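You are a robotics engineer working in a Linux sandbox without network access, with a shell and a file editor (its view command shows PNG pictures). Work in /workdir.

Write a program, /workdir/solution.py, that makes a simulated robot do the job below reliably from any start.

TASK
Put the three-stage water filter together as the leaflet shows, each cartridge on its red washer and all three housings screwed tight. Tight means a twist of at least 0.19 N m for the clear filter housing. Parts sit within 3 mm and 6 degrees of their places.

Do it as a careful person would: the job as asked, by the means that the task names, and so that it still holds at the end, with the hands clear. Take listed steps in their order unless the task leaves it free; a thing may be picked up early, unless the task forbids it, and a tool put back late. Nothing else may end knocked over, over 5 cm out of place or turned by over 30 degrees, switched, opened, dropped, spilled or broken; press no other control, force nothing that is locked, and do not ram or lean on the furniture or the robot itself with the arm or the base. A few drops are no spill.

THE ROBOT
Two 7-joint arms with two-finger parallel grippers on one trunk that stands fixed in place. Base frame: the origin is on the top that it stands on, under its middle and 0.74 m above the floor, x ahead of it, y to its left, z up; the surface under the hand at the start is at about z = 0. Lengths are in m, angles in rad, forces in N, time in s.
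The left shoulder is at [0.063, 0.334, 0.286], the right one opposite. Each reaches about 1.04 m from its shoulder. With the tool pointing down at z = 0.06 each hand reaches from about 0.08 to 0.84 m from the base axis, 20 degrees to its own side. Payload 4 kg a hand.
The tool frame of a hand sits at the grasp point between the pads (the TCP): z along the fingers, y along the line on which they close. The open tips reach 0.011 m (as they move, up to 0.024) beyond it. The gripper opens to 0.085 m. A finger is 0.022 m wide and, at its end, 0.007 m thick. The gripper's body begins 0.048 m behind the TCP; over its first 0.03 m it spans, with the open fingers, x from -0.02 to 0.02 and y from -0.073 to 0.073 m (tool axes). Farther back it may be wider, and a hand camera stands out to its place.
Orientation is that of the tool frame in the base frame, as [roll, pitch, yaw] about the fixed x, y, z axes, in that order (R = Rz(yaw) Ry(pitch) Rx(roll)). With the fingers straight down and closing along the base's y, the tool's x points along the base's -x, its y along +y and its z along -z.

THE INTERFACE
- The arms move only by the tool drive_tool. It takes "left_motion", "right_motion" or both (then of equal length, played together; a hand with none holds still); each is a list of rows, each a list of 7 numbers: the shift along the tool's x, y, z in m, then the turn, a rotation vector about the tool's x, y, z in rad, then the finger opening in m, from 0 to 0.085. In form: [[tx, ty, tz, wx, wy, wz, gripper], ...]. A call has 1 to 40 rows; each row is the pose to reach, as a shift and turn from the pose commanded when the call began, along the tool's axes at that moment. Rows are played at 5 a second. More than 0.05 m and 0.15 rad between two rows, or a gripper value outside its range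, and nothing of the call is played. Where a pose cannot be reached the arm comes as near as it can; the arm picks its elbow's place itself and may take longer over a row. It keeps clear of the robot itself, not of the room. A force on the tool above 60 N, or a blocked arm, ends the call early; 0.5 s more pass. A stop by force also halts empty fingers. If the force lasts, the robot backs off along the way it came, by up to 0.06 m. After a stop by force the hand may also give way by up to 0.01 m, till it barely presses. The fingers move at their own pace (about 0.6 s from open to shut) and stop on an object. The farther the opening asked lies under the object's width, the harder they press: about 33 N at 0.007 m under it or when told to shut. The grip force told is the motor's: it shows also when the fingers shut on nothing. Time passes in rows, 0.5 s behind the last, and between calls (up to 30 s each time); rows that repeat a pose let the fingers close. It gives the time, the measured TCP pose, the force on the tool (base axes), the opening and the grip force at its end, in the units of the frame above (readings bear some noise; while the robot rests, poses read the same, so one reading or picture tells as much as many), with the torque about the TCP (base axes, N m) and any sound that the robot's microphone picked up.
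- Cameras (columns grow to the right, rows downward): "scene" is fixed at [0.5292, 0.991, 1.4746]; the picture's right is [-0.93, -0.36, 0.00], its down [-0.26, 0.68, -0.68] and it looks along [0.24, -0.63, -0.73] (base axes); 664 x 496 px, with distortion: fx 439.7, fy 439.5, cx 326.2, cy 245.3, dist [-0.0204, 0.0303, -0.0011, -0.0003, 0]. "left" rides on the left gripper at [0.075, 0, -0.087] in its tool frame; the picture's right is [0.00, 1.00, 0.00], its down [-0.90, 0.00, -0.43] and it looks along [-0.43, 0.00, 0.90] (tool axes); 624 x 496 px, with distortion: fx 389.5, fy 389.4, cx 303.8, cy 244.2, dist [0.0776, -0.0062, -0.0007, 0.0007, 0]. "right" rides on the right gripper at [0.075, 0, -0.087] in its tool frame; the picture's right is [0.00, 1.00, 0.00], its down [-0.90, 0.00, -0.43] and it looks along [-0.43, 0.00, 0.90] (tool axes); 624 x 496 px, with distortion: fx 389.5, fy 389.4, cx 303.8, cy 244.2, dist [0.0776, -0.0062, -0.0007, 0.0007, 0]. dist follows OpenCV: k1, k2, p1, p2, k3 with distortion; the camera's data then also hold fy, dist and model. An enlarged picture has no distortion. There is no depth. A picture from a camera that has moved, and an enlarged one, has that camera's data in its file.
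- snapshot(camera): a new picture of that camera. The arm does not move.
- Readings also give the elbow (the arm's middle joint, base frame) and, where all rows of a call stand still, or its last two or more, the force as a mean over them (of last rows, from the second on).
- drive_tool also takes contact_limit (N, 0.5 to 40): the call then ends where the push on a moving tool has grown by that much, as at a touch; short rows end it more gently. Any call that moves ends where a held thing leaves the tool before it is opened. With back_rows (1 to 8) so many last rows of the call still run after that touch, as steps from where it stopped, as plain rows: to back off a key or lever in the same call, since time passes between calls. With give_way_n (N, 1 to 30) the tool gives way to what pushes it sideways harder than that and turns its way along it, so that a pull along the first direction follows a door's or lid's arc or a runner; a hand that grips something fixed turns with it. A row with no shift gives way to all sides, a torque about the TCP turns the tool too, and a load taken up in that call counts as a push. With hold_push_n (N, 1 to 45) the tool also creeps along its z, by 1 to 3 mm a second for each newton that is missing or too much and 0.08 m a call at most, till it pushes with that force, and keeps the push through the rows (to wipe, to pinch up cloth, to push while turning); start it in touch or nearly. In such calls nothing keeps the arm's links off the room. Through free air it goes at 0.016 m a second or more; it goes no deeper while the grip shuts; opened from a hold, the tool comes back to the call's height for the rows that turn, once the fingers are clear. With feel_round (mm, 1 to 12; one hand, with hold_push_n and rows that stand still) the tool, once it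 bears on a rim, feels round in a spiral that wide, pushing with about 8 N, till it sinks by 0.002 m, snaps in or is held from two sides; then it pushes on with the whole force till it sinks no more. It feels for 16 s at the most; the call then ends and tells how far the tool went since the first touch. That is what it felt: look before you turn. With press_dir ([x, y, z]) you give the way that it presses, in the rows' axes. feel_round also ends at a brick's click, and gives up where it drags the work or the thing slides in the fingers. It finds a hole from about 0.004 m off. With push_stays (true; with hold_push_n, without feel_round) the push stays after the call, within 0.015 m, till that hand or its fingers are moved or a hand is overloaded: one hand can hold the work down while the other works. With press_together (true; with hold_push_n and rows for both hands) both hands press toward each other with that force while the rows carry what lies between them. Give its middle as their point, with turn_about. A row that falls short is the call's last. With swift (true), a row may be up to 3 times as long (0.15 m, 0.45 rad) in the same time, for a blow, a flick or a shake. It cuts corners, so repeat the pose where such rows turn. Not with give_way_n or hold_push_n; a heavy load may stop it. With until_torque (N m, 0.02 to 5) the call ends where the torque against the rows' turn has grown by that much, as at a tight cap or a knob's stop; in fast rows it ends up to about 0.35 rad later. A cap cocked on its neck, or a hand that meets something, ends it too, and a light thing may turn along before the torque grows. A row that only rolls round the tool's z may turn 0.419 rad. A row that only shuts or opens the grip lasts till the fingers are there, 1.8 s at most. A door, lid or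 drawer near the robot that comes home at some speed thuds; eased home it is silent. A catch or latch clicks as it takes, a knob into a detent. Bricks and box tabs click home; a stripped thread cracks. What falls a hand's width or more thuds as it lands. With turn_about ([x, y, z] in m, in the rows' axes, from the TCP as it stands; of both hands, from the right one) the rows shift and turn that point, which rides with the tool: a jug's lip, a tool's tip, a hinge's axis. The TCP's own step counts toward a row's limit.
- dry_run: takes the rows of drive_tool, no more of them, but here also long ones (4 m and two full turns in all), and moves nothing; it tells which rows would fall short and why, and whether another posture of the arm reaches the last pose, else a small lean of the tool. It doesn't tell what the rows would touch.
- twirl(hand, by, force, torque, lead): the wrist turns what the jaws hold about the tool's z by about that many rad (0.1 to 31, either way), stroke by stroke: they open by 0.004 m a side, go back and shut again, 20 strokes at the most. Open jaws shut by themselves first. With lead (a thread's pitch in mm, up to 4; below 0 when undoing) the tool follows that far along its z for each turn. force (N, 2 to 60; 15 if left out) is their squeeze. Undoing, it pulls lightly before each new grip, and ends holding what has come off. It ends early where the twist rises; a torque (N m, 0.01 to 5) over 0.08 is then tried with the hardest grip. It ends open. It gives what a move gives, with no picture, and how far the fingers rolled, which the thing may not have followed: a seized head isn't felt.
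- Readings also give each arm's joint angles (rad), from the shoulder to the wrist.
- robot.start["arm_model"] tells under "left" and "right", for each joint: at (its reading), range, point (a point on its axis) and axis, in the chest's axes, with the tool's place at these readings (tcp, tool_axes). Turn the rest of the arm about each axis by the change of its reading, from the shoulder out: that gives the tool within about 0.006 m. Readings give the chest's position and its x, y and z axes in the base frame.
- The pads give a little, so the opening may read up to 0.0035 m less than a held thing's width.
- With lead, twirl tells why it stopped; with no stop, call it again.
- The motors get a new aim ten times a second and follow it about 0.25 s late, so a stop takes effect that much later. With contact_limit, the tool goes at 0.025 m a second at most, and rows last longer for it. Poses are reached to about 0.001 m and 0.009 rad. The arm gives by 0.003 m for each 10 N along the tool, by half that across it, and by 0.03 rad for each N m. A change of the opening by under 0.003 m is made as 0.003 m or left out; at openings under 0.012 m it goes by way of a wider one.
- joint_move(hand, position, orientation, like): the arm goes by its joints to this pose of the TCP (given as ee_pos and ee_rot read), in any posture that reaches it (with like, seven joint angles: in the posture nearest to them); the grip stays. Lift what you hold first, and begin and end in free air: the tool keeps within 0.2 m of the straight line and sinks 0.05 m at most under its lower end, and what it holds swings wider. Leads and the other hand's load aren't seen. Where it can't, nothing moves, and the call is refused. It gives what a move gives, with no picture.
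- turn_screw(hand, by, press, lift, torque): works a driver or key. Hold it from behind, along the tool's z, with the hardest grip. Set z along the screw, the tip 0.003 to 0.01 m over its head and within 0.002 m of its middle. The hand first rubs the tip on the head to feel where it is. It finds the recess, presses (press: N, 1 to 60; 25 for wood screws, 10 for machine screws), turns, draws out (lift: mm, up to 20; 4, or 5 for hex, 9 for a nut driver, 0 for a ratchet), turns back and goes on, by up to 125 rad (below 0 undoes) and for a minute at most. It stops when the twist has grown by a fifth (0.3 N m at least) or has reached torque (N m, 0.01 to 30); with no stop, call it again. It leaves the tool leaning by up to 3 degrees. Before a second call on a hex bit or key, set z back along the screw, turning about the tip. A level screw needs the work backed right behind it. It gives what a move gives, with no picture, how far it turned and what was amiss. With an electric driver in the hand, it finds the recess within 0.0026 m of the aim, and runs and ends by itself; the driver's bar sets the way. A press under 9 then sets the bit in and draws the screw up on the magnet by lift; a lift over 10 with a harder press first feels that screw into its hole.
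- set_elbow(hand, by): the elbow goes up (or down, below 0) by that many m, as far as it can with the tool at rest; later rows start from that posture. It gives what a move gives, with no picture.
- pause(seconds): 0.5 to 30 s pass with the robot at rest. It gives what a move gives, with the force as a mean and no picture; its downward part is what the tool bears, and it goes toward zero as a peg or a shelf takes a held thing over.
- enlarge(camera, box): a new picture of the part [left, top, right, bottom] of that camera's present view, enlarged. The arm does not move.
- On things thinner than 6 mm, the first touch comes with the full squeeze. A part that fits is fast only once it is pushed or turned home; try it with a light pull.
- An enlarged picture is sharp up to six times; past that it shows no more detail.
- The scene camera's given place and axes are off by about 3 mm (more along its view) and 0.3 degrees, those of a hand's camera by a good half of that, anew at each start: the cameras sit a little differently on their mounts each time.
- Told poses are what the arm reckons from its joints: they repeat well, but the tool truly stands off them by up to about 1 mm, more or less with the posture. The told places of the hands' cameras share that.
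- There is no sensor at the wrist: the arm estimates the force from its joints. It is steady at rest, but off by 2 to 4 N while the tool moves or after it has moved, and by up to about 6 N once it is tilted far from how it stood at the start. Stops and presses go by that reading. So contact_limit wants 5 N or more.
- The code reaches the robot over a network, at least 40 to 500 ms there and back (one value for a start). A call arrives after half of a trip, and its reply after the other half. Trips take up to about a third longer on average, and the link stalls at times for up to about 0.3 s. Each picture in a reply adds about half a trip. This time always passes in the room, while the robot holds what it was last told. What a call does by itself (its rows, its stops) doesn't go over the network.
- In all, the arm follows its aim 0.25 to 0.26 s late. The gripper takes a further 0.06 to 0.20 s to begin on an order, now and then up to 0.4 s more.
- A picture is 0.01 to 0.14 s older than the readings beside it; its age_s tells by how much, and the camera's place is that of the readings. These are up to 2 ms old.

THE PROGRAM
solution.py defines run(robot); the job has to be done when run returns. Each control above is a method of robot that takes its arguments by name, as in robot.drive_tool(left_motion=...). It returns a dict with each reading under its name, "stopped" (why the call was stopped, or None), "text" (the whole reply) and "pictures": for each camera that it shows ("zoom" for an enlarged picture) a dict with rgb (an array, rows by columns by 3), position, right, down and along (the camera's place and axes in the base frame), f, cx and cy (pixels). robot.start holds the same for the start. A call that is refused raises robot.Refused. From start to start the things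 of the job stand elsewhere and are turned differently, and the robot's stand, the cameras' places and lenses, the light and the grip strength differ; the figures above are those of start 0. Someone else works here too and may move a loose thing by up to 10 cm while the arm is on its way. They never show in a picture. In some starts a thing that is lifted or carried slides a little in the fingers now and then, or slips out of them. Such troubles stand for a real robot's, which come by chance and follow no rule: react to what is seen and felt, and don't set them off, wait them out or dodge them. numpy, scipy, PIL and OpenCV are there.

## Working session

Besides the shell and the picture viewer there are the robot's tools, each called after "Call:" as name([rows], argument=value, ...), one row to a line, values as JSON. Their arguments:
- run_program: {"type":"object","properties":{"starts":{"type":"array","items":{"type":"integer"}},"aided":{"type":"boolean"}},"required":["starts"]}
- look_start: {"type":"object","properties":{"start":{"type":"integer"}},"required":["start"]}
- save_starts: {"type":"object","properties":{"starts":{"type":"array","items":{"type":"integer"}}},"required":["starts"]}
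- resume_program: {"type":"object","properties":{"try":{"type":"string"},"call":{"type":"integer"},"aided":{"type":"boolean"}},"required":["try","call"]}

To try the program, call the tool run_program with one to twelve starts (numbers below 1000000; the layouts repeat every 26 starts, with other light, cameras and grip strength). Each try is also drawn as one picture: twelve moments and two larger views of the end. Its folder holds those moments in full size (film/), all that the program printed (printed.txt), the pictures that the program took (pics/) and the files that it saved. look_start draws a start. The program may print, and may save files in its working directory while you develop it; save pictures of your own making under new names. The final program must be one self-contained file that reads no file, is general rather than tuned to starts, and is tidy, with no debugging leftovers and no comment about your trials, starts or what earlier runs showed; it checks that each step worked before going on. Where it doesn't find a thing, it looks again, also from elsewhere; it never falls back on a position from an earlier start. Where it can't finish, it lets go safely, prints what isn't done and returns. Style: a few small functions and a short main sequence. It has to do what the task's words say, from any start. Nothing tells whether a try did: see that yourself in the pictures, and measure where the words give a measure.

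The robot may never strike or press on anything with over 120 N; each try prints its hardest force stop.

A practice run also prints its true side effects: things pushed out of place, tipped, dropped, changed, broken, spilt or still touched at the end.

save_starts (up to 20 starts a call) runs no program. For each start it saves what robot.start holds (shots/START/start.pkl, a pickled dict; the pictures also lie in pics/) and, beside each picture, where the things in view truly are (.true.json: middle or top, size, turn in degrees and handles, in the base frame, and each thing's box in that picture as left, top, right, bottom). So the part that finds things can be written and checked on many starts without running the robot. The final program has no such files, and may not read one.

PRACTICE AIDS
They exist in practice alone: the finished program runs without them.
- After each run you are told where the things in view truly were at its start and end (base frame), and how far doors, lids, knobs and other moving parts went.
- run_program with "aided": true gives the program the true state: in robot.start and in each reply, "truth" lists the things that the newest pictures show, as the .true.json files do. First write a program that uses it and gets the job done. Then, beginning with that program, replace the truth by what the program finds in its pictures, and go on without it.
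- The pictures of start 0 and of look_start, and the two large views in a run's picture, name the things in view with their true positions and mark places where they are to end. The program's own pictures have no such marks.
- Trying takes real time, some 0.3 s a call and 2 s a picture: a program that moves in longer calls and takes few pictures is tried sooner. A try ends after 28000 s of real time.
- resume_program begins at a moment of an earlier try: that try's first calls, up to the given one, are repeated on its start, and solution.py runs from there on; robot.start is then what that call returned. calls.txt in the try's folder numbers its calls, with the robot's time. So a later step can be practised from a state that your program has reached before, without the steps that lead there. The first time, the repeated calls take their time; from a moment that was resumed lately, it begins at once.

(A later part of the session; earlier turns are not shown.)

View /workdir/runs/039_start163/film.png

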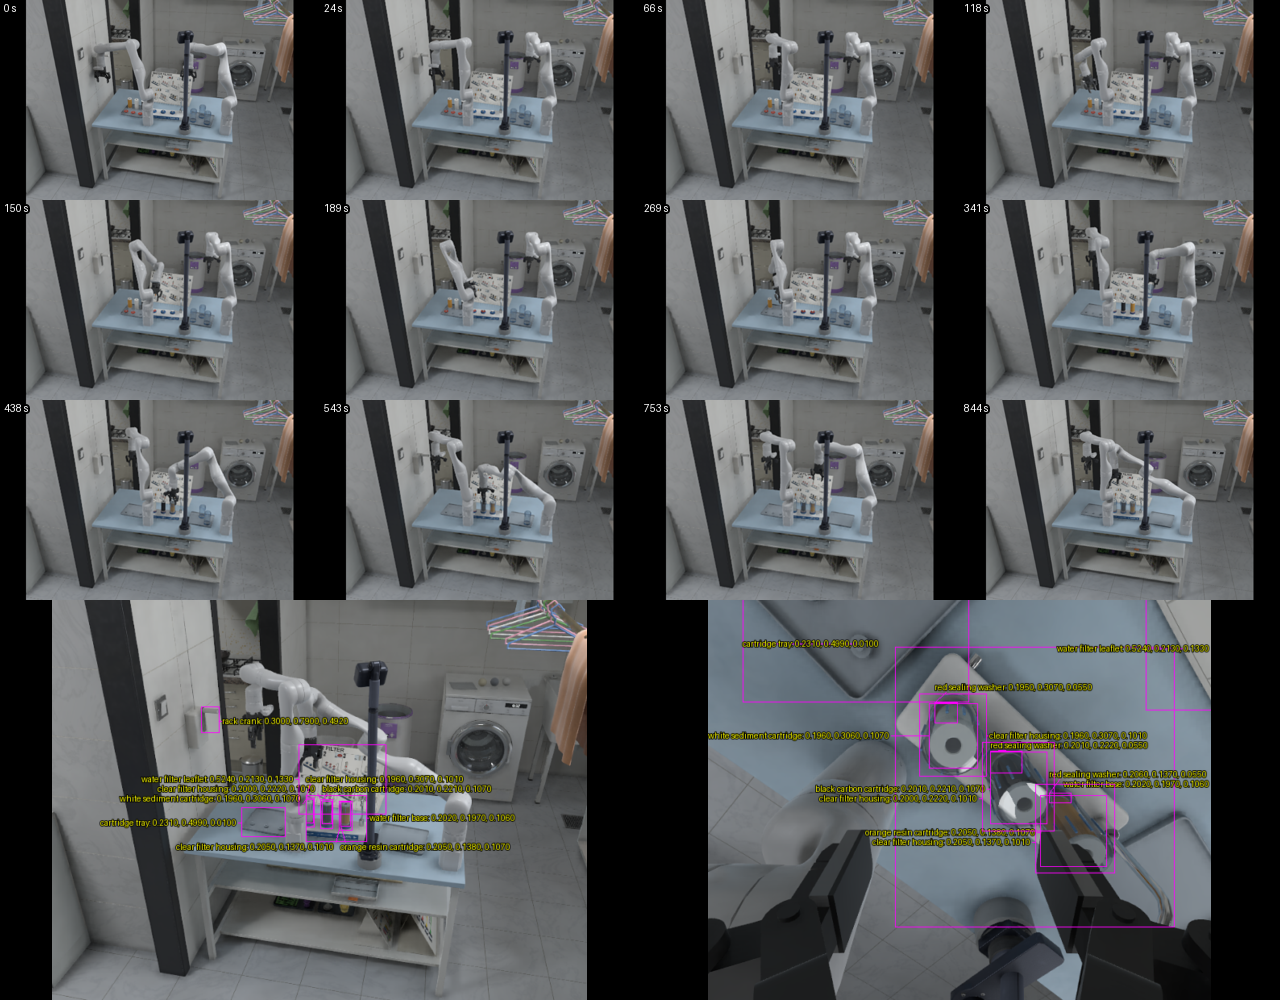

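Call:
run_program(starts=[168,169,170,171,172,173,174,175,176,177,178,179], aided=false)

```text
start 168: the program ran to its end; ended at 635 s after 373 calls; force stops 0; side effects: none; picture: runs/040_start168/film.png
truly, at the start (base frame, m): water filter base middle [0.372, -0.018, 0.106], turned 90.0 degrees; red sealing washer middle [0.468, -0.385, 0.016], turned 90.0 degrees; red sealing washer middle [0.468, -0.315, 0.016], turned 90.0 degrees; red sealing washer middle [0.468, -0.245, 0.016], turned 90.0 degrees; white sediment cartridge middle [0.375, -0.315, 0.054], turned 90.0 degrees; black carbon cartridge middle [0.375, -0.245, 0.054], turned 90.0 degrees; orange resin cartridge middle [0.375, -0.385, 0.054], turned 90.0 degrees; clear filter housing middle [0.465, 0.233, 0.065], turned 90.0 degrees; clear filter housing middle [0.375, 0.295, 0.065], turned 90.0 degrees; clear filter housing middle [0.465, 0.357, 0.065], turned 90.0 degrees; cartridge tray middle [0.42, -0.315, 0.01], turned 90.0 degrees
truly, at the end (base frame, m): water filter base middle [0.373, -0.018, 0.106], turned 90.0 degrees; red sealing washer middle [0.373, -0.043, 0.055], turned 119.0 degrees; red sealing washer middle [0.371, -0.128, 0.055], turned 107.0 degrees; white sediment cartridge middle [0.371, -0.128, 0.107], turned -180.0 degrees; black carbon cartridge middle [0.373, -0.042, 0.107], turned 105.0 degrees; orange resin cartridge middle [0.374, 0.043, 0.107], turned 45.0 degrees; clear filter housing middle [0.373, 0.042, 0.101], turned 45.0 degrees; clear filter housing middle [0.373, -0.043, 0.101], turned 30.0 degrees; clear filter housing middle [0.372, -0.128, 0.101], turned 16.0 degrees; water filter leaflet middle [0.177, 0.018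, 0.133], turned 93.0 degrees; cartridge tray middle [0.42, -0.315, 0.01], turned 90.0 degrees
The filter is assembled.

start 169: the program ran to its end; ended at 827 s after 404 calls; force stops 0; side effects: none; picture: runs/040_start169/film.png
truly, at the start (base frame, m): water filter base middle [0.204, -0.182, 0.106], turned -86.0 degrees; red sealing washer middle [0.132, 0.185, 0.016], turned -90.0 degrees; white sediment cartridge middle [0.225, 0.115, 0.054], turned -90.0 degrees; black carbon cartridge middle [0.225, 0.045, 0.054], turned -90.0 degrees; orange resin cartridge middle [0.225, 0.185, 0.054], turned -90.0 degrees; clear filter housing middle [0.159, -0.447, 0.065], turned -86.0 degrees; clear filter housing middle [0.253, -0.503, 0.065], turned -86.0 degrees; clear filter housing middle [0.167, -0.571, 0.065], turned -86.0 degrees; water filter leaflet middle [0.514, -0.088, 0.133], turned -81.0 degrees; housing tray middle [0.208, -0.506, 0.007], turned -86.0 degrees
truly, at the end (base frame, m): water filter base middle [0.204, -0.182, 0.106], turned -86.0 degrees; red sealing washer middle [0.208, -0.242, 0.055], turned 89.0 degrees; red sealing washer middle [0.202, -0.157, 0.055], turned 165.0 degrees; white sediment cartridge middle [0.198, -0.072, 0.107], turned -89.0 degrees; black carbon cartridge middle [0.202, -0.157, 0.107], turned 14.0 degrees; orange resin cartridge middle [0.208, -0.242, 0.107], turned 30.0 degrees; clear filter housing middle [0.208, -0.242, 0.101], turned 34.0 degrees; clear filter housing middle [0.202, -0.157, 0.101], turned 4.0 degrees; clear filter housing middle [0.197, -0.072, 0.101], turned 34.0 degrees; rack crank middle [0.3, 0.39, 0.492], turned to 0.0 degrees (shut 0.0, open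 1080.0); cartridge tray middle [0.18, 0.115, 0.01], turned -90.0 degrees; water filter leaflet middle [0.514, -0.088, 0.133], turned -81.0 degrees
truly, parts that move: rack crank turns from 0 (shut) to 1080 (open) degrees: 0 at the start, 0 to 0 on the way, 0 at the end
The filter is assembled.

start 170: the program ran to its end; ended at 726 s after 403 calls; force stops 0; side effects: none; picture: runs/040_start170/film.png
truly, at the start (base frame, m): water filter base middle [0.213, -0.194, 0.106], turned -81.0 degrees; red sealing washer middle [0.132, 0.045, 0.016], turned -90.0 degrees; white sediment cartridge middle [0.225, 0.115, 0.054], turned -90.0 degrees; black carbon cartridge middle [0.225, 0.045, 0.054], turned -90.0 degrees; orange resin cartridge middle [0.225, 0.185, 0.054], turned -90.0 degrees; clear filter housing middle [0.135, -0.433, 0.065], turned -90.0 degrees; clear filter housing middle [0.225, -0.495, 0.065], turned -90.0 degrees; clear filter housing middle [0.135, -0.557, 0.065], turned -90.0 degrees; water filter leaflet middle [0.523, -0.172, 0.133], turned -92.0 degrees; housing tray middle [0.18, -0.495, 0.007], turned -90.0 degrees; rack crank middle [0.3, 0.39, 0.492], turned to 0.0 degrees (shut 0.0, open 1080.0)
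truly, at the end (base frame, m): water filter base middle [0.214, -0.194, 0.106], turned -82.0 degrees; red sealing washer middle [0.224, -0.253, 0.055], turned 82.0 degrees; red sealing washer middle [0.21, -0.17, 0.055], turned 171.0 degrees; red sealing washer middle [0.197, -0.085, 0.055], turned -142.0 degrees; white sediment cartridge middle [0.197, -0.085, 0.107], turned -90.0 degrees; black carbon cartridge middle [0.211, -0.169, 0.107], turned -60.0 degrees; orange resin cartridge middle [0.223, -0.254, 0.107], turned 34.0 degrees; clear filter housing middle [0.223, -0.253, 0.101], turned 30.0 degrees; clear filter housing middle [0.21, -0.169, 0.101], turned -1.0 degrees; clear filter housing middle [0.198, -0.085, 0.101], turned 41.0 degrees; cartridge tray middle [0.18, 0.115, 0.01], turned -90.0 degrees; water filter leaflet middle [0.523, -0.172, 0.133], turned -92.0 degrees; housing tray middle [0.18, -0.495, 0.007], turned -90.0 degrees
truly, parts that move: rack crank turns from 0 (shut) to 1080 (open) degrees: 0 at the start, 0 to 0 on the way, 0 at the end
The filter is assembled.

start 171: the program ran to its end; ended at 858 s after 409 calls; force stops 0; side effects: none; picture: runs/040_start171/film.png
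truly, at the start (base frame, m): water filter base middle [0.195, -0.202, 0.106], turned -88.0 degrees; red sealing washer middle [0.143, 0.19, 0.016], turned -90.0 degrees; red sealing washer middle [0.142, 0.12, 0.016], turned -90.0 degrees; red sealing washer middle [0.142, 0.05, 0.016], turned -90.0 degrees; white sediment cartridge middle [0.235, 0.12, 0.054], turned -90.0 degrees; black carbon cartridge middle [0.235, 0.05, 0.054], turned -90.0 degrees; orange resin cartridge middle [0.236, 0.19, 0.054], turned -90.0 degrees; clear filter housing middle [0.213, -0.45, 0.065], turned -112.0 degrees; clear filter housing middle [0.274, -0.541, 0.065], turned -112.0 degrees; clear filter housing middle [0.167, -0.565, 0.065], turned -112.0 degrees; water filter leaflet middle [0.524, -0.247, 0.133], turned -84.0 degrees; housing tray middle [0.232, -0.525, 0.007], turned -112.0 degrees
truly, at the end (base frame, m): water filter base middle [0.196, -0.202, 0.106], turned -88.0 degrees; red sealing washer middle [0.197, -0.261, 0.055], turned 88.0 degrees; red sealing washer middle [0.195, -0.176, 0.055], turned 134.0 degrees; red sealing washer middle [0.192, -0.092, 0.055], turned -89.0 degrees; white sediment cartridge middle [0.192, -0.091, 0.107], turned -90.0 degrees; black carbon cartridge middle [0.196, -0.176, 0.107], turned 0.0 degrees; orange resin cartridge middle [0.198, -0.261, 0.107], turned 30.0 degrees; clear filter housing middle [0.197, -0.261, 0.101], turned -53.0 degrees; clear filter housing middle [0.195, -0.177, 0.101], turned -22.0 degrees; clear filter housing middle [0.193, -0.092, 0.101], turned 9.0 degrees; cartridge tray middle [0.19, 0.12, 0.01], turned -90.0 degrees; housing tray middle [0.232, -0.524, 0.007], turned -112.0 degrees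; water filter leaflet middle [0.524, -0.247, 0.133], turned -84.0 degrees
truly, parts that move: rack crank turns from 0 (shut) to 1080 (open) degrees: 0 at the start, 0 to 0 on the way, 0 at the end
The filter is assembled.

start 172: the program ran to its end; ended at 673 s after 400 calls; force stops 0; side effects: none; picture: runs/040_start172/film.png
truly, at the start (base frame, m): water filter base middle [0.206, -0.204, 0.106], turned -86.0 degrees; red sealing washer middle [0.158, 0.181, 0.016], turned -91.0 degrees; red sealing washer middle [0.158, 0.111, 0.016], turned -91.0 degrees; red sealing washer middle [0.157, 0.041, 0.016], turned -91.0 degrees; white sediment cartridge middle [0.251, 0.11, 0.054], turned -91.0 degrees; black carbon cartridge middle [0.25, 0.04, 0.054], turned -91.0 degrees; orange resin cartridge middle [0.251, 0.18, 0.054], turned -91.0 degrees; clear filter housing middle [0.172, -0.459, 0.065], turned -99.0 degrees; clear filter housing middle [0.251, -0.534, 0.065], turned -99.0 degrees; clear filter housing middle [0.153, -0.582, 0.065], turned -99.0 degrees; water filter leaflet middle [0.488, -0.153, 0.133], turned -91.0 degrees; housing tray middle [0.207, -0.527, 0.007], turned -99.0 degrees
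truly, at the end (base frame, m): water filter base middle [0.207, -0.203, 0.106], turned -86.0 degrees; red sealing washer middle [0.211, -0.263, 0.055], turned 89.0 degrees; red sealing washer middle [0.206, -0.179, 0.055], turned 134.0 degrees; red sealing washer middle [0.2, -0.094, 0.055], turned -90.0 degrees; white sediment cartridge middle [0.2, -0.094, 0.107], turned -91.0 degrees; black carbon cartridge middle [0.206, -0.178, 0.107], turned -16.0 degrees; orange resin cartridge middle [0.212, -0.263, 0.107], turned 30.0 degrees; clear filter housing middle [0.211, -0.263, 0.101], turned -9.0 degrees; clear filter housing middle [0.206, -0.178, 0.101], turned -24.0 degrees; clear filter housing middle [0.2, -0.094, 0.101], turned 36.0 degrees; water filter leaflet middle [0.488, -0.153, 0.133], turned -91.0 degrees; cartridge tray middle [0.206, 0.111, 0.01], turned -91.0 degrees; housing tray middle [0.207, -0.527, 0.007], turned -99.0 degrees
The filter is assembled.

start 173: the program ran to its end; ended at 719 s after 399 calls; force stops 0; side effects: none; picture: runs/040_start173/film.png
truly, at the start (base frame, m): water filter base middle [0.214, -0.192, 0.106], turned -97.0 degrees; red sealing washer middle [0.147, 0.19, 0.016], turned -91.0 degrees; red sealing washer middle [0.146, 0.12, 0.016], turned -91.0 degrees; red sealing washer middle [0.144, 0.05, 0.016], turned -91.0 degrees; white sediment cartridge middle [0.239, 0.119, 0.054], turned -91.0 degrees; orange resin cartridge middle [0.24, 0.189, 0.054], turned -91.0 degrees; clear filter housing middle [0.179, -0.424, 0.065], turned -89.0 degrees; clear filter housing middle [0.27, -0.484, 0.065], turned -89.0 degrees; clear filter housing middle [0.181, -0.548, 0.065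], turned -89.0 degrees; water filter leaflet middle [0.506, -0.233, 0.133], turned -100.0 degrees; housing tray middle [0.225, -0.485, 0.007], turned -89.0 degrees; rack crank middle [0.3, 0.39, 0.492], turned to 0.0 degrees (shut 0.0, open 1080.0)
truly, at the end (base frame, m): water filter base middle [0.214, -0.192, 0.106], turned -97.0 degrees; red sealing washer middle [0.208, -0.252, 0.055], turned 90.0 degrees; red sealing washer middle [0.217, -0.167, 0.055], turned -137.0 degrees; red sealing washer middle [0.228, -0.082, 0.055], turned -150.0 degrees; white sediment cartridge middle [0.228, -0.083, 0.107], turned -106.0 degrees; black carbon cartridge middle [0.217, -0.167, 0.107], turned -76.0 degrees; orange resin cartridge middle [0.208, -0.252, 0.107], turned 15.0 degrees; clear filter housing middle [0.208, -0.252, 0.101], turned 1.0 degrees; clear filter housing middle [0.217, -0.167, 0.101], turned -14.0 degrees; clear filter housing middle [0.227, -0.083, 0.101], turned 33.0 degrees; rack crank middle [0.3, 0.39, 0.492], turned to 0.0 degrees (shut 0.0, open 1080.0); cartridge tray middle [0.194, 0.12, 0.01], turned -91.0 degrees; water filter leaflet middle [0.506, -0.233, 0.133], turned -100.0 degrees
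truly, parts that move: rack crank turns from 0 (shut) to 1080 (open) degrees: 0 at the start, 0 to 0 on the way, 0 at the end
The filter is assembled.

start 174: the program ran to its end; ended at 785 s after 402 calls; force stops 0; side effects: none; picture: runs/040_start174/film.png
truly, at the start (base frame, m): water filter base middle [0.212, 0.193, 0.106], turned -91.0 degrees; red sealing washer middle [0.18, 0.586, 0.016], turned -97.0 degrees; red sealing washer middle [0.171, 0.516, 0.016], turned -97.0 degrees; red sealing washer middle [0.162, 0.447, 0.016], turned -97.0 degrees; white sediment cartridge middle [0.263, 0.504, 0.054], turned -97.0 degrees; orange resin cartridge middle [0.272, 0.574, 0.054], turned -97.0 degrees; clear filter housing middle [0.147, -0.051, 0.065], turned -91.0 degrees; clear filter housing middle [0.235, -0.115, 0.065], turned -91.0 degrees; clear filter housing middle [0.144, -0.175, 0.065], turned -91.0 degrees; rack crank middle [0.3, 0.79, 0.492], turned to 0.0 degrees (shut 0.0, open 1080.0); water filter leaflet middle [0.498, 0.18, 0.133], turned -78.0 degrees; cartridge tray middle [0.218, 0.51, 0.01], turned -97.0 degrees; housing tray middle [0.19, -0.114, 0.007], turned -91.0 degrees
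truly, at the end (base frame, m): water filter base middle [0.213, 0.192, 0.106], turned -91.0 degrees; red sealing washer middle [0.212, 0.132, 0.055], turned -81.0 degrees; red sealing washer middle [0.214, 0.217, 0.055], turned 144.0 degrees; white sediment cartridge middle [0.215, 0.302, 0.107], turned -143.0 degrees; black carbon cartridge middle [0.214, 0.217, 0.107], turned -158.0 degrees; orange resin cartridge middle [0.212, 0.132, 0.107], turned 142.0 degrees; clear filter housing middle [0.212, 0.132, 0.101], turned -105.0 degrees; clear filter housing middle [0.213, 0.217, 0.101], turned 134.0 degrees; clear filter housing middle [0.215, 0.302, 0.101], turned 146.0 degrees; rack crank middle [0.3, 0.79, 0.492], turned to 0.0 degrees (shut 0.0, open 1080.0); cartridge tray middle [0.218, 0.51, 0.01], turned -97.0 degrees; water filter leaflet middle [0.498, 0.18, 0.133], turned -78.0 degrees
truly, parts that move: rack crank turns from 0 (shut) to 1080 (open) degrees: 0 at the start, 0 to 0 on the way, 0 at the end
The filter is assembled.

start 175: the program ran to its end; ended at 831 s after 468 calls; force stops 0; side effects: none; picture: runs/040_start175/film.png
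truly, at the start (base frame, m): water filter base middle [0.212, 0.218, 0.106], turned -92.0 degrees; red sealing washer middle [0.174, 0.586, 0.016], turned -93.0 degrees; red sealing washer middle [0.171, 0.516, 0.016], turned -93.0 degrees; red sealing washer middle [0.168, 0.446, 0.016], turned -93.0 degrees; white sediment cartridge middle [0.264, 0.512, 0.054], turned -93.0 degrees; black carbon cartridge middle [0.261, 0.442, 0.054], turned -93.0 degrees; orange resin cartridge middle [0.267, 0.582, 0.054], turned -93.0 degrees; clear filter housing middle [0.184, -0.06, 0.065], turned -96.0 degrees; clear filter housing middle [0.266, -0.132, 0.065], turned -96.0 degrees; clear filter housing middle [0.17, -0.184, 0.065], turned -96.0 degrees; rack crank middle [0.3, 0.79, 0.492], turned to 0.0 degrees (shut 0.0, open 1080.0); cartridge tray middle [0.219, 0.514, 0.01], turned -93.0 degrees; housing tray middle [0.222, -0.127, 0.007], turned -96.0 degrees; water filter leaflet middle [0.505, 0.32, 0.133], turned -94.0 degrees
truly, at the end (base frame, m): water filter base middle [0.213, 0.218, 0.106], turned -92.0 degrees; red sealing washer middle [0.211, 0.158, 0.055], turned 131.0 degrees; red sealing washer middle [0.215, 0.242, 0.055], turned 145.0 degrees; red sealing washer middle [0.217, 0.328, 0.055], turned 178.0 degrees; white sediment cartridge middle [0.218, 0.328, 0.107], turned -167.0 degrees; black carbon cartridge middle [0.214, 0.242, 0.107], turned -153.0 degrees; orange resin cartridge middle [0.212, 0.158, 0.107], turned 147.0 degrees; clear filter housing middle [0.211, 0.158, 0.101], turned 23.0 degrees; clear filter housing middle [0.214, 0.243, 0.101], turned 114.0 degrees; clear filter housing middle [0.217, 0.328, 0.101], turned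 129.0 degrees; rack crank middle [0.3, 0.79, 0.492], turned to 0.0 degrees (shut 0.0, open 1080.0); cartridge tray middle [0.219, 0.514, 0.01], turned -93.0 degrees; water filter leaflet middle [0.505, 0.32, 0.133], turned -94.0 degrees
truly, parts that move: rack crank turns from 0 (shut) to 1080 (open) degrees: 0 at the start, 0 to 0 on the way, 0 at the end
Trying again: the washer is not in its place.
The filter is assembled.

start 176: the program ran to its end; ended at 676 s after 402 calls; force stops 0; side effects: none; picture: runs/040_start176/film.png
truly, at the start (base frame, m): water filter base middle [0.219, -0.209, 0.106], turned -90.0 degrees; red sealing washer middle [0.164, 0.186, 0.016], turned -88.0 degrees; red sealing washer middle [0.167, 0.116, 0.016], turned -88.0 degrees; red sealing washer middle [0.169, 0.046, 0.016], turned -88.0 degrees; white sediment cartridge middle [0.26, 0.12, 0.054], turned -88.0 degrees; black carbon cartridge middle [0.262, 0.05, 0.054], turned -88.0 degrees; orange resin cartridge middle [0.257, 0.19, 0.054], turned -88.0 degrees; clear filter housing middle [0.164, -0.44, 0.065], turned -96.0 degrees; clear filter housing middle [0.247, -0.511, 0.065], turned -96.0 degrees; clear filter housing middle [0.151, -0.563, 0.065], turned -96.0 degrees; water filter leaflet middle [0.518, -0.296, 0.133], turned -86.0 degrees; housing tray middle [0.203, -0.506, 0.007], turned -96.0 degrees; rack crank middle [0.3, 0.39, 0.492], turned to 0.0 degrees (shut 0.0, open 1080.0); cartridge tray middle [0.215, 0.118, 0.01], turned -88.0 degrees
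truly, at the end (base frame, m): water filter base middle [0.219, -0.209, 0.106], turned -91.0 degrees; red sealing washer middle [0.218, -0.268, 0.055], turned 92.0 degrees; red sealing washer middle [0.219, -0.184, 0.055], turned 152.0 degrees; red sealing washer middle [0.22, -0.099, 0.055], turned -105.0 degrees; white sediment cartridge middle [0.219, -0.099, 0.107], turned -87.0 degrees; black carbon cartridge middle [0.22, -0.184, 0.107], turned -89.0 degrees; orange resin cartridge middle [0.218, -0.269, 0.107], turned 17.0 degrees; clear filter housing middle [0.218, -0.269, 0.101], turned -7.0 degrees; clear filter housing middle [0.219, -0.184, 0.101], turned -5.0 degrees; clear filter housing middle [0.22, -0.099, 0.101], turned 24.0 degrees; water filter leaflet middle [0.518, -0.296, 0.133], turned -86.0 degrees; cartridge tray middle [0.215, 0.118, 0.01], turned -88.0 degrees
truly, parts that move: rack crank turns from 0 (shut) to 1080 (open) degrees: 0 at the start, 0 to 0 on the way, 0 at the end
The filter is assembled.

start 177: the program ran to its end; ended at 1264 s after 634 calls; force stops 0; side effects: none; picture: runs/040_start177/film.png
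truly, at the start (base frame, m): water filter base middle [0.23, 0.217, 0.106], turned -102.0 degrees; red sealing washer middle [0.161, 0.591, 0.016], turned -91.0 degrees; red sealing washer middle [0.16, 0.521, 0.016], turned -91.0 degrees; red sealing washer middle [0.159, 0.451, 0.016], turned -91.0 degrees; white sediment cartridge middle [0.253, 0.519, 0.054], turned -91.0 degrees; black carbon cartridge middle [0.252, 0.449, 0.054], turned -91.0 degrees; orange resin cartridge middle [0.254, 0.589, 0.054], turned -91.0 degrees; clear filter housing middle [0.135, -0.033, 0.065], turned -90.0 degrees; clear filter housing middle [0.225, -0.095, 0.065], turned -90.0 degrees; clear filter housing middle [0.135, -0.157, 0.065], turned -90.0 degrees; rack crank middle [0.3, 0.79, 0.492], turned to 0.0 degrees (shut 0.0, open 1080.0); water filter leaflet middle [0.471, 0.274, 0.133], turned -102.0 degrees; cartridge tray middle [0.208, 0.52, 0.01], turned -91.0 degrees; housing tray middle [0.18, -0.095, 0.007], turned -90.0 degrees
truly, at the end (base frame, m): water filter base middle [0.23, 0.218, 0.106], turned -102.0 degrees; red sealing washer middle [0.218, 0.159, 0.055], turned 151.0 degrees; red sealing washer middle [0.236, 0.243, 0.055], turned 128.0 degrees; red sealing washer middle [0.254, 0.325, 0.055], turned 166.0 degrees; white sediment cartridge middle [0.254, 0.325, 0.107], turned 179.0 degrees; black carbon cartridge middle [0.235, 0.243, 0.107], turned -142.0 degrees; orange resin cartridge middle [0.218, 0.159, 0.107], turned 120.0 degrees; clear filter housing middle [0.218, 0.159, 0.101], turned 23.0 degrees; clear filter housing middle [0.235, 0.242, 0.101], turned 61.0 degrees; clear filter housing middle [0.253, 0.325, 0.101], turned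 41.0 degrees; water filter leaflet middle [0.471, 0.274, 0.133], turned -102.0 degrees; cartridge tray middle [0.208, 0.52, 0.01], turned -91.0 degrees
truly, parts that move: rack crank turns from 0 (shut) to 1080 (open) degrees: 0 at the start, 0 to 0 on the way, 0 at the end
Trying again: the left hand was stopped (stopped in row 4 (left hand): the held thing left the tool; the commanded pose is now the measured one).
Trying again: the right hand was stopped (stopped in row 4 (right hand): the held thing left the tool; the commanded pose is now the measured one).
Trying again: the right hand was stopped (stopped in row 4 (right hand): the held thing left the tool; the commanded pose is now the measured one).
Trying again: the right hand was stopped (stopped in row 4 (right hand): the held thing left the tool; the commanded pose is now the measured one).
The filter is assembled.

start 178: the program ran to its end; ended at 808 s after 399 calls; force stops 0; side effects: none; picture: runs/040_start178/film.png
truly, at the start (base frame, m): water filter base middle [0.233, -0.183, 0.106], turned -93.0 degrees; red sealing washer middle [0.154, 0.19, 0.016], turned -90.0 degrees; red sealing washer middle [0.153, 0.12, 0.016], turned -90.0 degrees; red sealing washer middle [0.153, 0.05, 0.016], turned -90.0 degrees; white sediment cartridge middle [0.246, 0.119, 0.054], turned -90.0 degrees; black carbon cartridge middle [0.246, 0.049, 0.054], turned -90.0 degrees; orange resin cartridge middle [0.247, 0.189, 0.054], turned -90.0 degrees; clear filter housing middle [0.185, -0.469, 0.065], turned -77.0 degrees; clear filter housing middle [0.287, -0.509, 0.065], turned -77.0 degrees; clear filter housing middle [0.213, -0.59, 0.065], turned -77.0 degrees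; water filter leaflet middle [0.488, -0.071, 0.133], turned -103.0 degrees; housing tray middle [0.243, -0.519, 0.007], turned -77.0 degrees
truly, at the end (base frame, m): water filter base middle [0.234, -0.182, 0.106], turned -93.0 degrees; red sealing washer middle [0.231, -0.242, 0.055], turned 117.0 degrees; red sealing washer middle [0.236, -0.157, 0.055], turned 166.0 degrees; red sealing washer middle [0.241, -0.073, 0.055], turned -104.0 degrees; white sediment cartridge middle [0.241, -0.072, 0.107], turned -166.0 degrees; black carbon cartridge middle [0.236, -0.157, 0.107], turned -75.0 degrees; orange resin cartridge middle [0.231, -0.243, 0.107], turned 29.0 degrees; clear filter housing middle [0.23, -0.242, 0.101], turned 29.0 degrees; clear filter housing middle [0.235, -0.157, 0.101], turned -2.0 degrees; clear filter housing middle [0.24, -0.073, 0.101], turned 44.0 degrees; water filter leaflet middle [0.488, -0.071, 0.133], turned -103.0 degrees; cartridge tray middle [0.201, 0.119, 0.01], turned -90.0 degrees
The filter is assembled.

start 179: the program ran to its end; ended at 794 s after 425 calls; force stops 0; side effects: none; picture: runs/040_start179/film.png
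truly, at the start (base frame, m): water filter base middle [0.199, -0.18, 0.106], turned -90.0 degrees; red sealing washer middle [0.132, 0.115, 0.016], turned -90.0 degrees; white sediment cartridge middle [0.225, 0.115, 0.054], turned -90.0 degrees; black carbon cartridge middle [0.225, 0.045, 0.054], turned -90.0 degrees; orange resin cartridge middle [0.225, 0.185, 0.054], turned -90.0 degrees; clear filter housing middle [0.135, -0.433, 0.065], turned -90.0 degrees; clear filter housing middle [0.225, -0.495, 0.065], turned -90.0 degrees; clear filter housing middle [0.135, -0.557, 0.065], turned -90.0 degrees; housing tray middle [0.18, -0.495, 0.007], turned -90.0 degrees; water filter leaflet middle [0.5, -0.284, 0.133], turned -87.0 degrees
truly, at the end (base frame, m): water filter base middle [0.2, -0.18, 0.106], turned -89.0 degrees; red sealing washer middle [0.2, -0.239, 0.055], turned 74.0 degrees; red sealing washer middle [0.199, -0.154, 0.055], turned 159.0 degrees; white sediment cartridge middle [0.199, -0.07, 0.107], turned -90.0 degrees; black carbon cartridge middle [0.199, -0.154, 0.107], turned -74.0 degrees; orange resin cartridge middle [0.2, -0.24, 0.107], turned 35.0 degrees; clear filter housing middle [0.2, -0.24, 0.101], turned 31.0 degrees; clear filter housing middle [0.199, -0.155, 0.101], turned 0.0 degrees; clear filter housing middle [0.198, -0.07, 0.101], turned 45.0 degrees; rack crank middle [0.3, 0.39, 0.492], turned to 0.0 degrees (shut 0.0, open 1080.0); cartridge tray middle [0.18, 0.115, 0.01], turned -90.0 degrees; water filter leaflet middle [0.5, -0.284, 0.133], turned -87.0 degrees
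truly, parts that move: rack crank turns from 0 (shut) to 1080 (open) degrees: 0 at the start, 0 to 0 on the way, 0 at the end
The filter is assembled.
```

```bash
cd /workdir && cmp solution.py dev/old/solution_v33.py && echo same && wc -l solution.py && ls runs | tail -30 && cat runs/040_start175/printed.txt && ls runs/040_start175 runs/040_start175/pics | head -150
```

```text
same
1159 solution.py
037_start132
037_start135
037_start137
037_start142
037_start145
038_start125
039_start156
039_start157
039_start158
039_start159
039_start160
039_start161
039_start162
039_start163
039_start164
039_start165
039_start166
039_start167
040_start168
040_start169
040_start170
040_start171
040_start172
040_start173
040_start174
040_start175
040_start176
040_start177
040_start178
040_start179
Trying again: the washer is not in its place.
The filter is assembled.
runs/040_start175:
calls.txt
film
film.png
pics
printed.txt
solution.py

runs/040_start175/pics:
000_left.json
000_left.png
000_right.json
000_right.png
000_scene.json
000_scene.png
007_right.json
007_right.png
010_right.json
010_right.png
013_right.json
013_right.png
016_right.json
016_right.png
021_left.json
021_left.png
024_left.json
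024_left.png
027_left.json
027_left.png
030_left.json
030_left.png
035_left.json
035_left.png
038_left.json
038_left.png
041_left.json
041_left.png
044_left.json
044_left.png
054_left.json
054_left.png
056_left.json
056_left.png
065_left.json
065_left.png
072_left.json
072_left.png
077_left.json
077_left.png
079_left.json
079_left.png
090_left.json
090_left.png
096_left.json
096_left.png
101_left.json
101_left.png
103_left.json
103_left.png
114_left.json
114_left.png
120_left.json
120_left.png
125_left.json
125_left.png
127_left.json
127_left.png
136_left.json
136_left.png
142_left.json
142_left.png
148_left.json
148_left.png
151_left.json
151_left.png
159_left.json
159_left.png
166_left.json
166_left.png
170_left.json
170_left.png
172_left.json
172_left.png
182_left.json
182_left.png
188_left.json
188_left.png
199_right.json
199_right.png
201_right.json
201_right.png
203_right.json
203_right.png
206_right.json
206_right.png
210_left.json
210_left.png
212_left.json
212_left.png
215_left.json
215_left.png
217_left.json
217_left.png
221_left.json
221_left.png
223_left.json
223_left.png
226_left.json
226_left.png
228_left.json
228_left.png
231_right.json
231_right.png
233_right.json
233_right.png
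236_right.json
236_right.png
238_right.json
238_right.png
244_left.json
244_left.png
246_left.json
246_left.png
255_left.json
255_left.png
262_left.json
262_left.png
269_right.json
269_right.png
271_right.json
271_right.png
282_right.json
282_right.png
286_right.json
286_right.png
291_right.json
291_right.png
294_right.json
294_right.png
364_right.json
364_right.png
366_right.json
366_right.png
376_right.json
376_right.png
382_right.json
382_right.png
387_right.json
387_right.png
443_right.json
```

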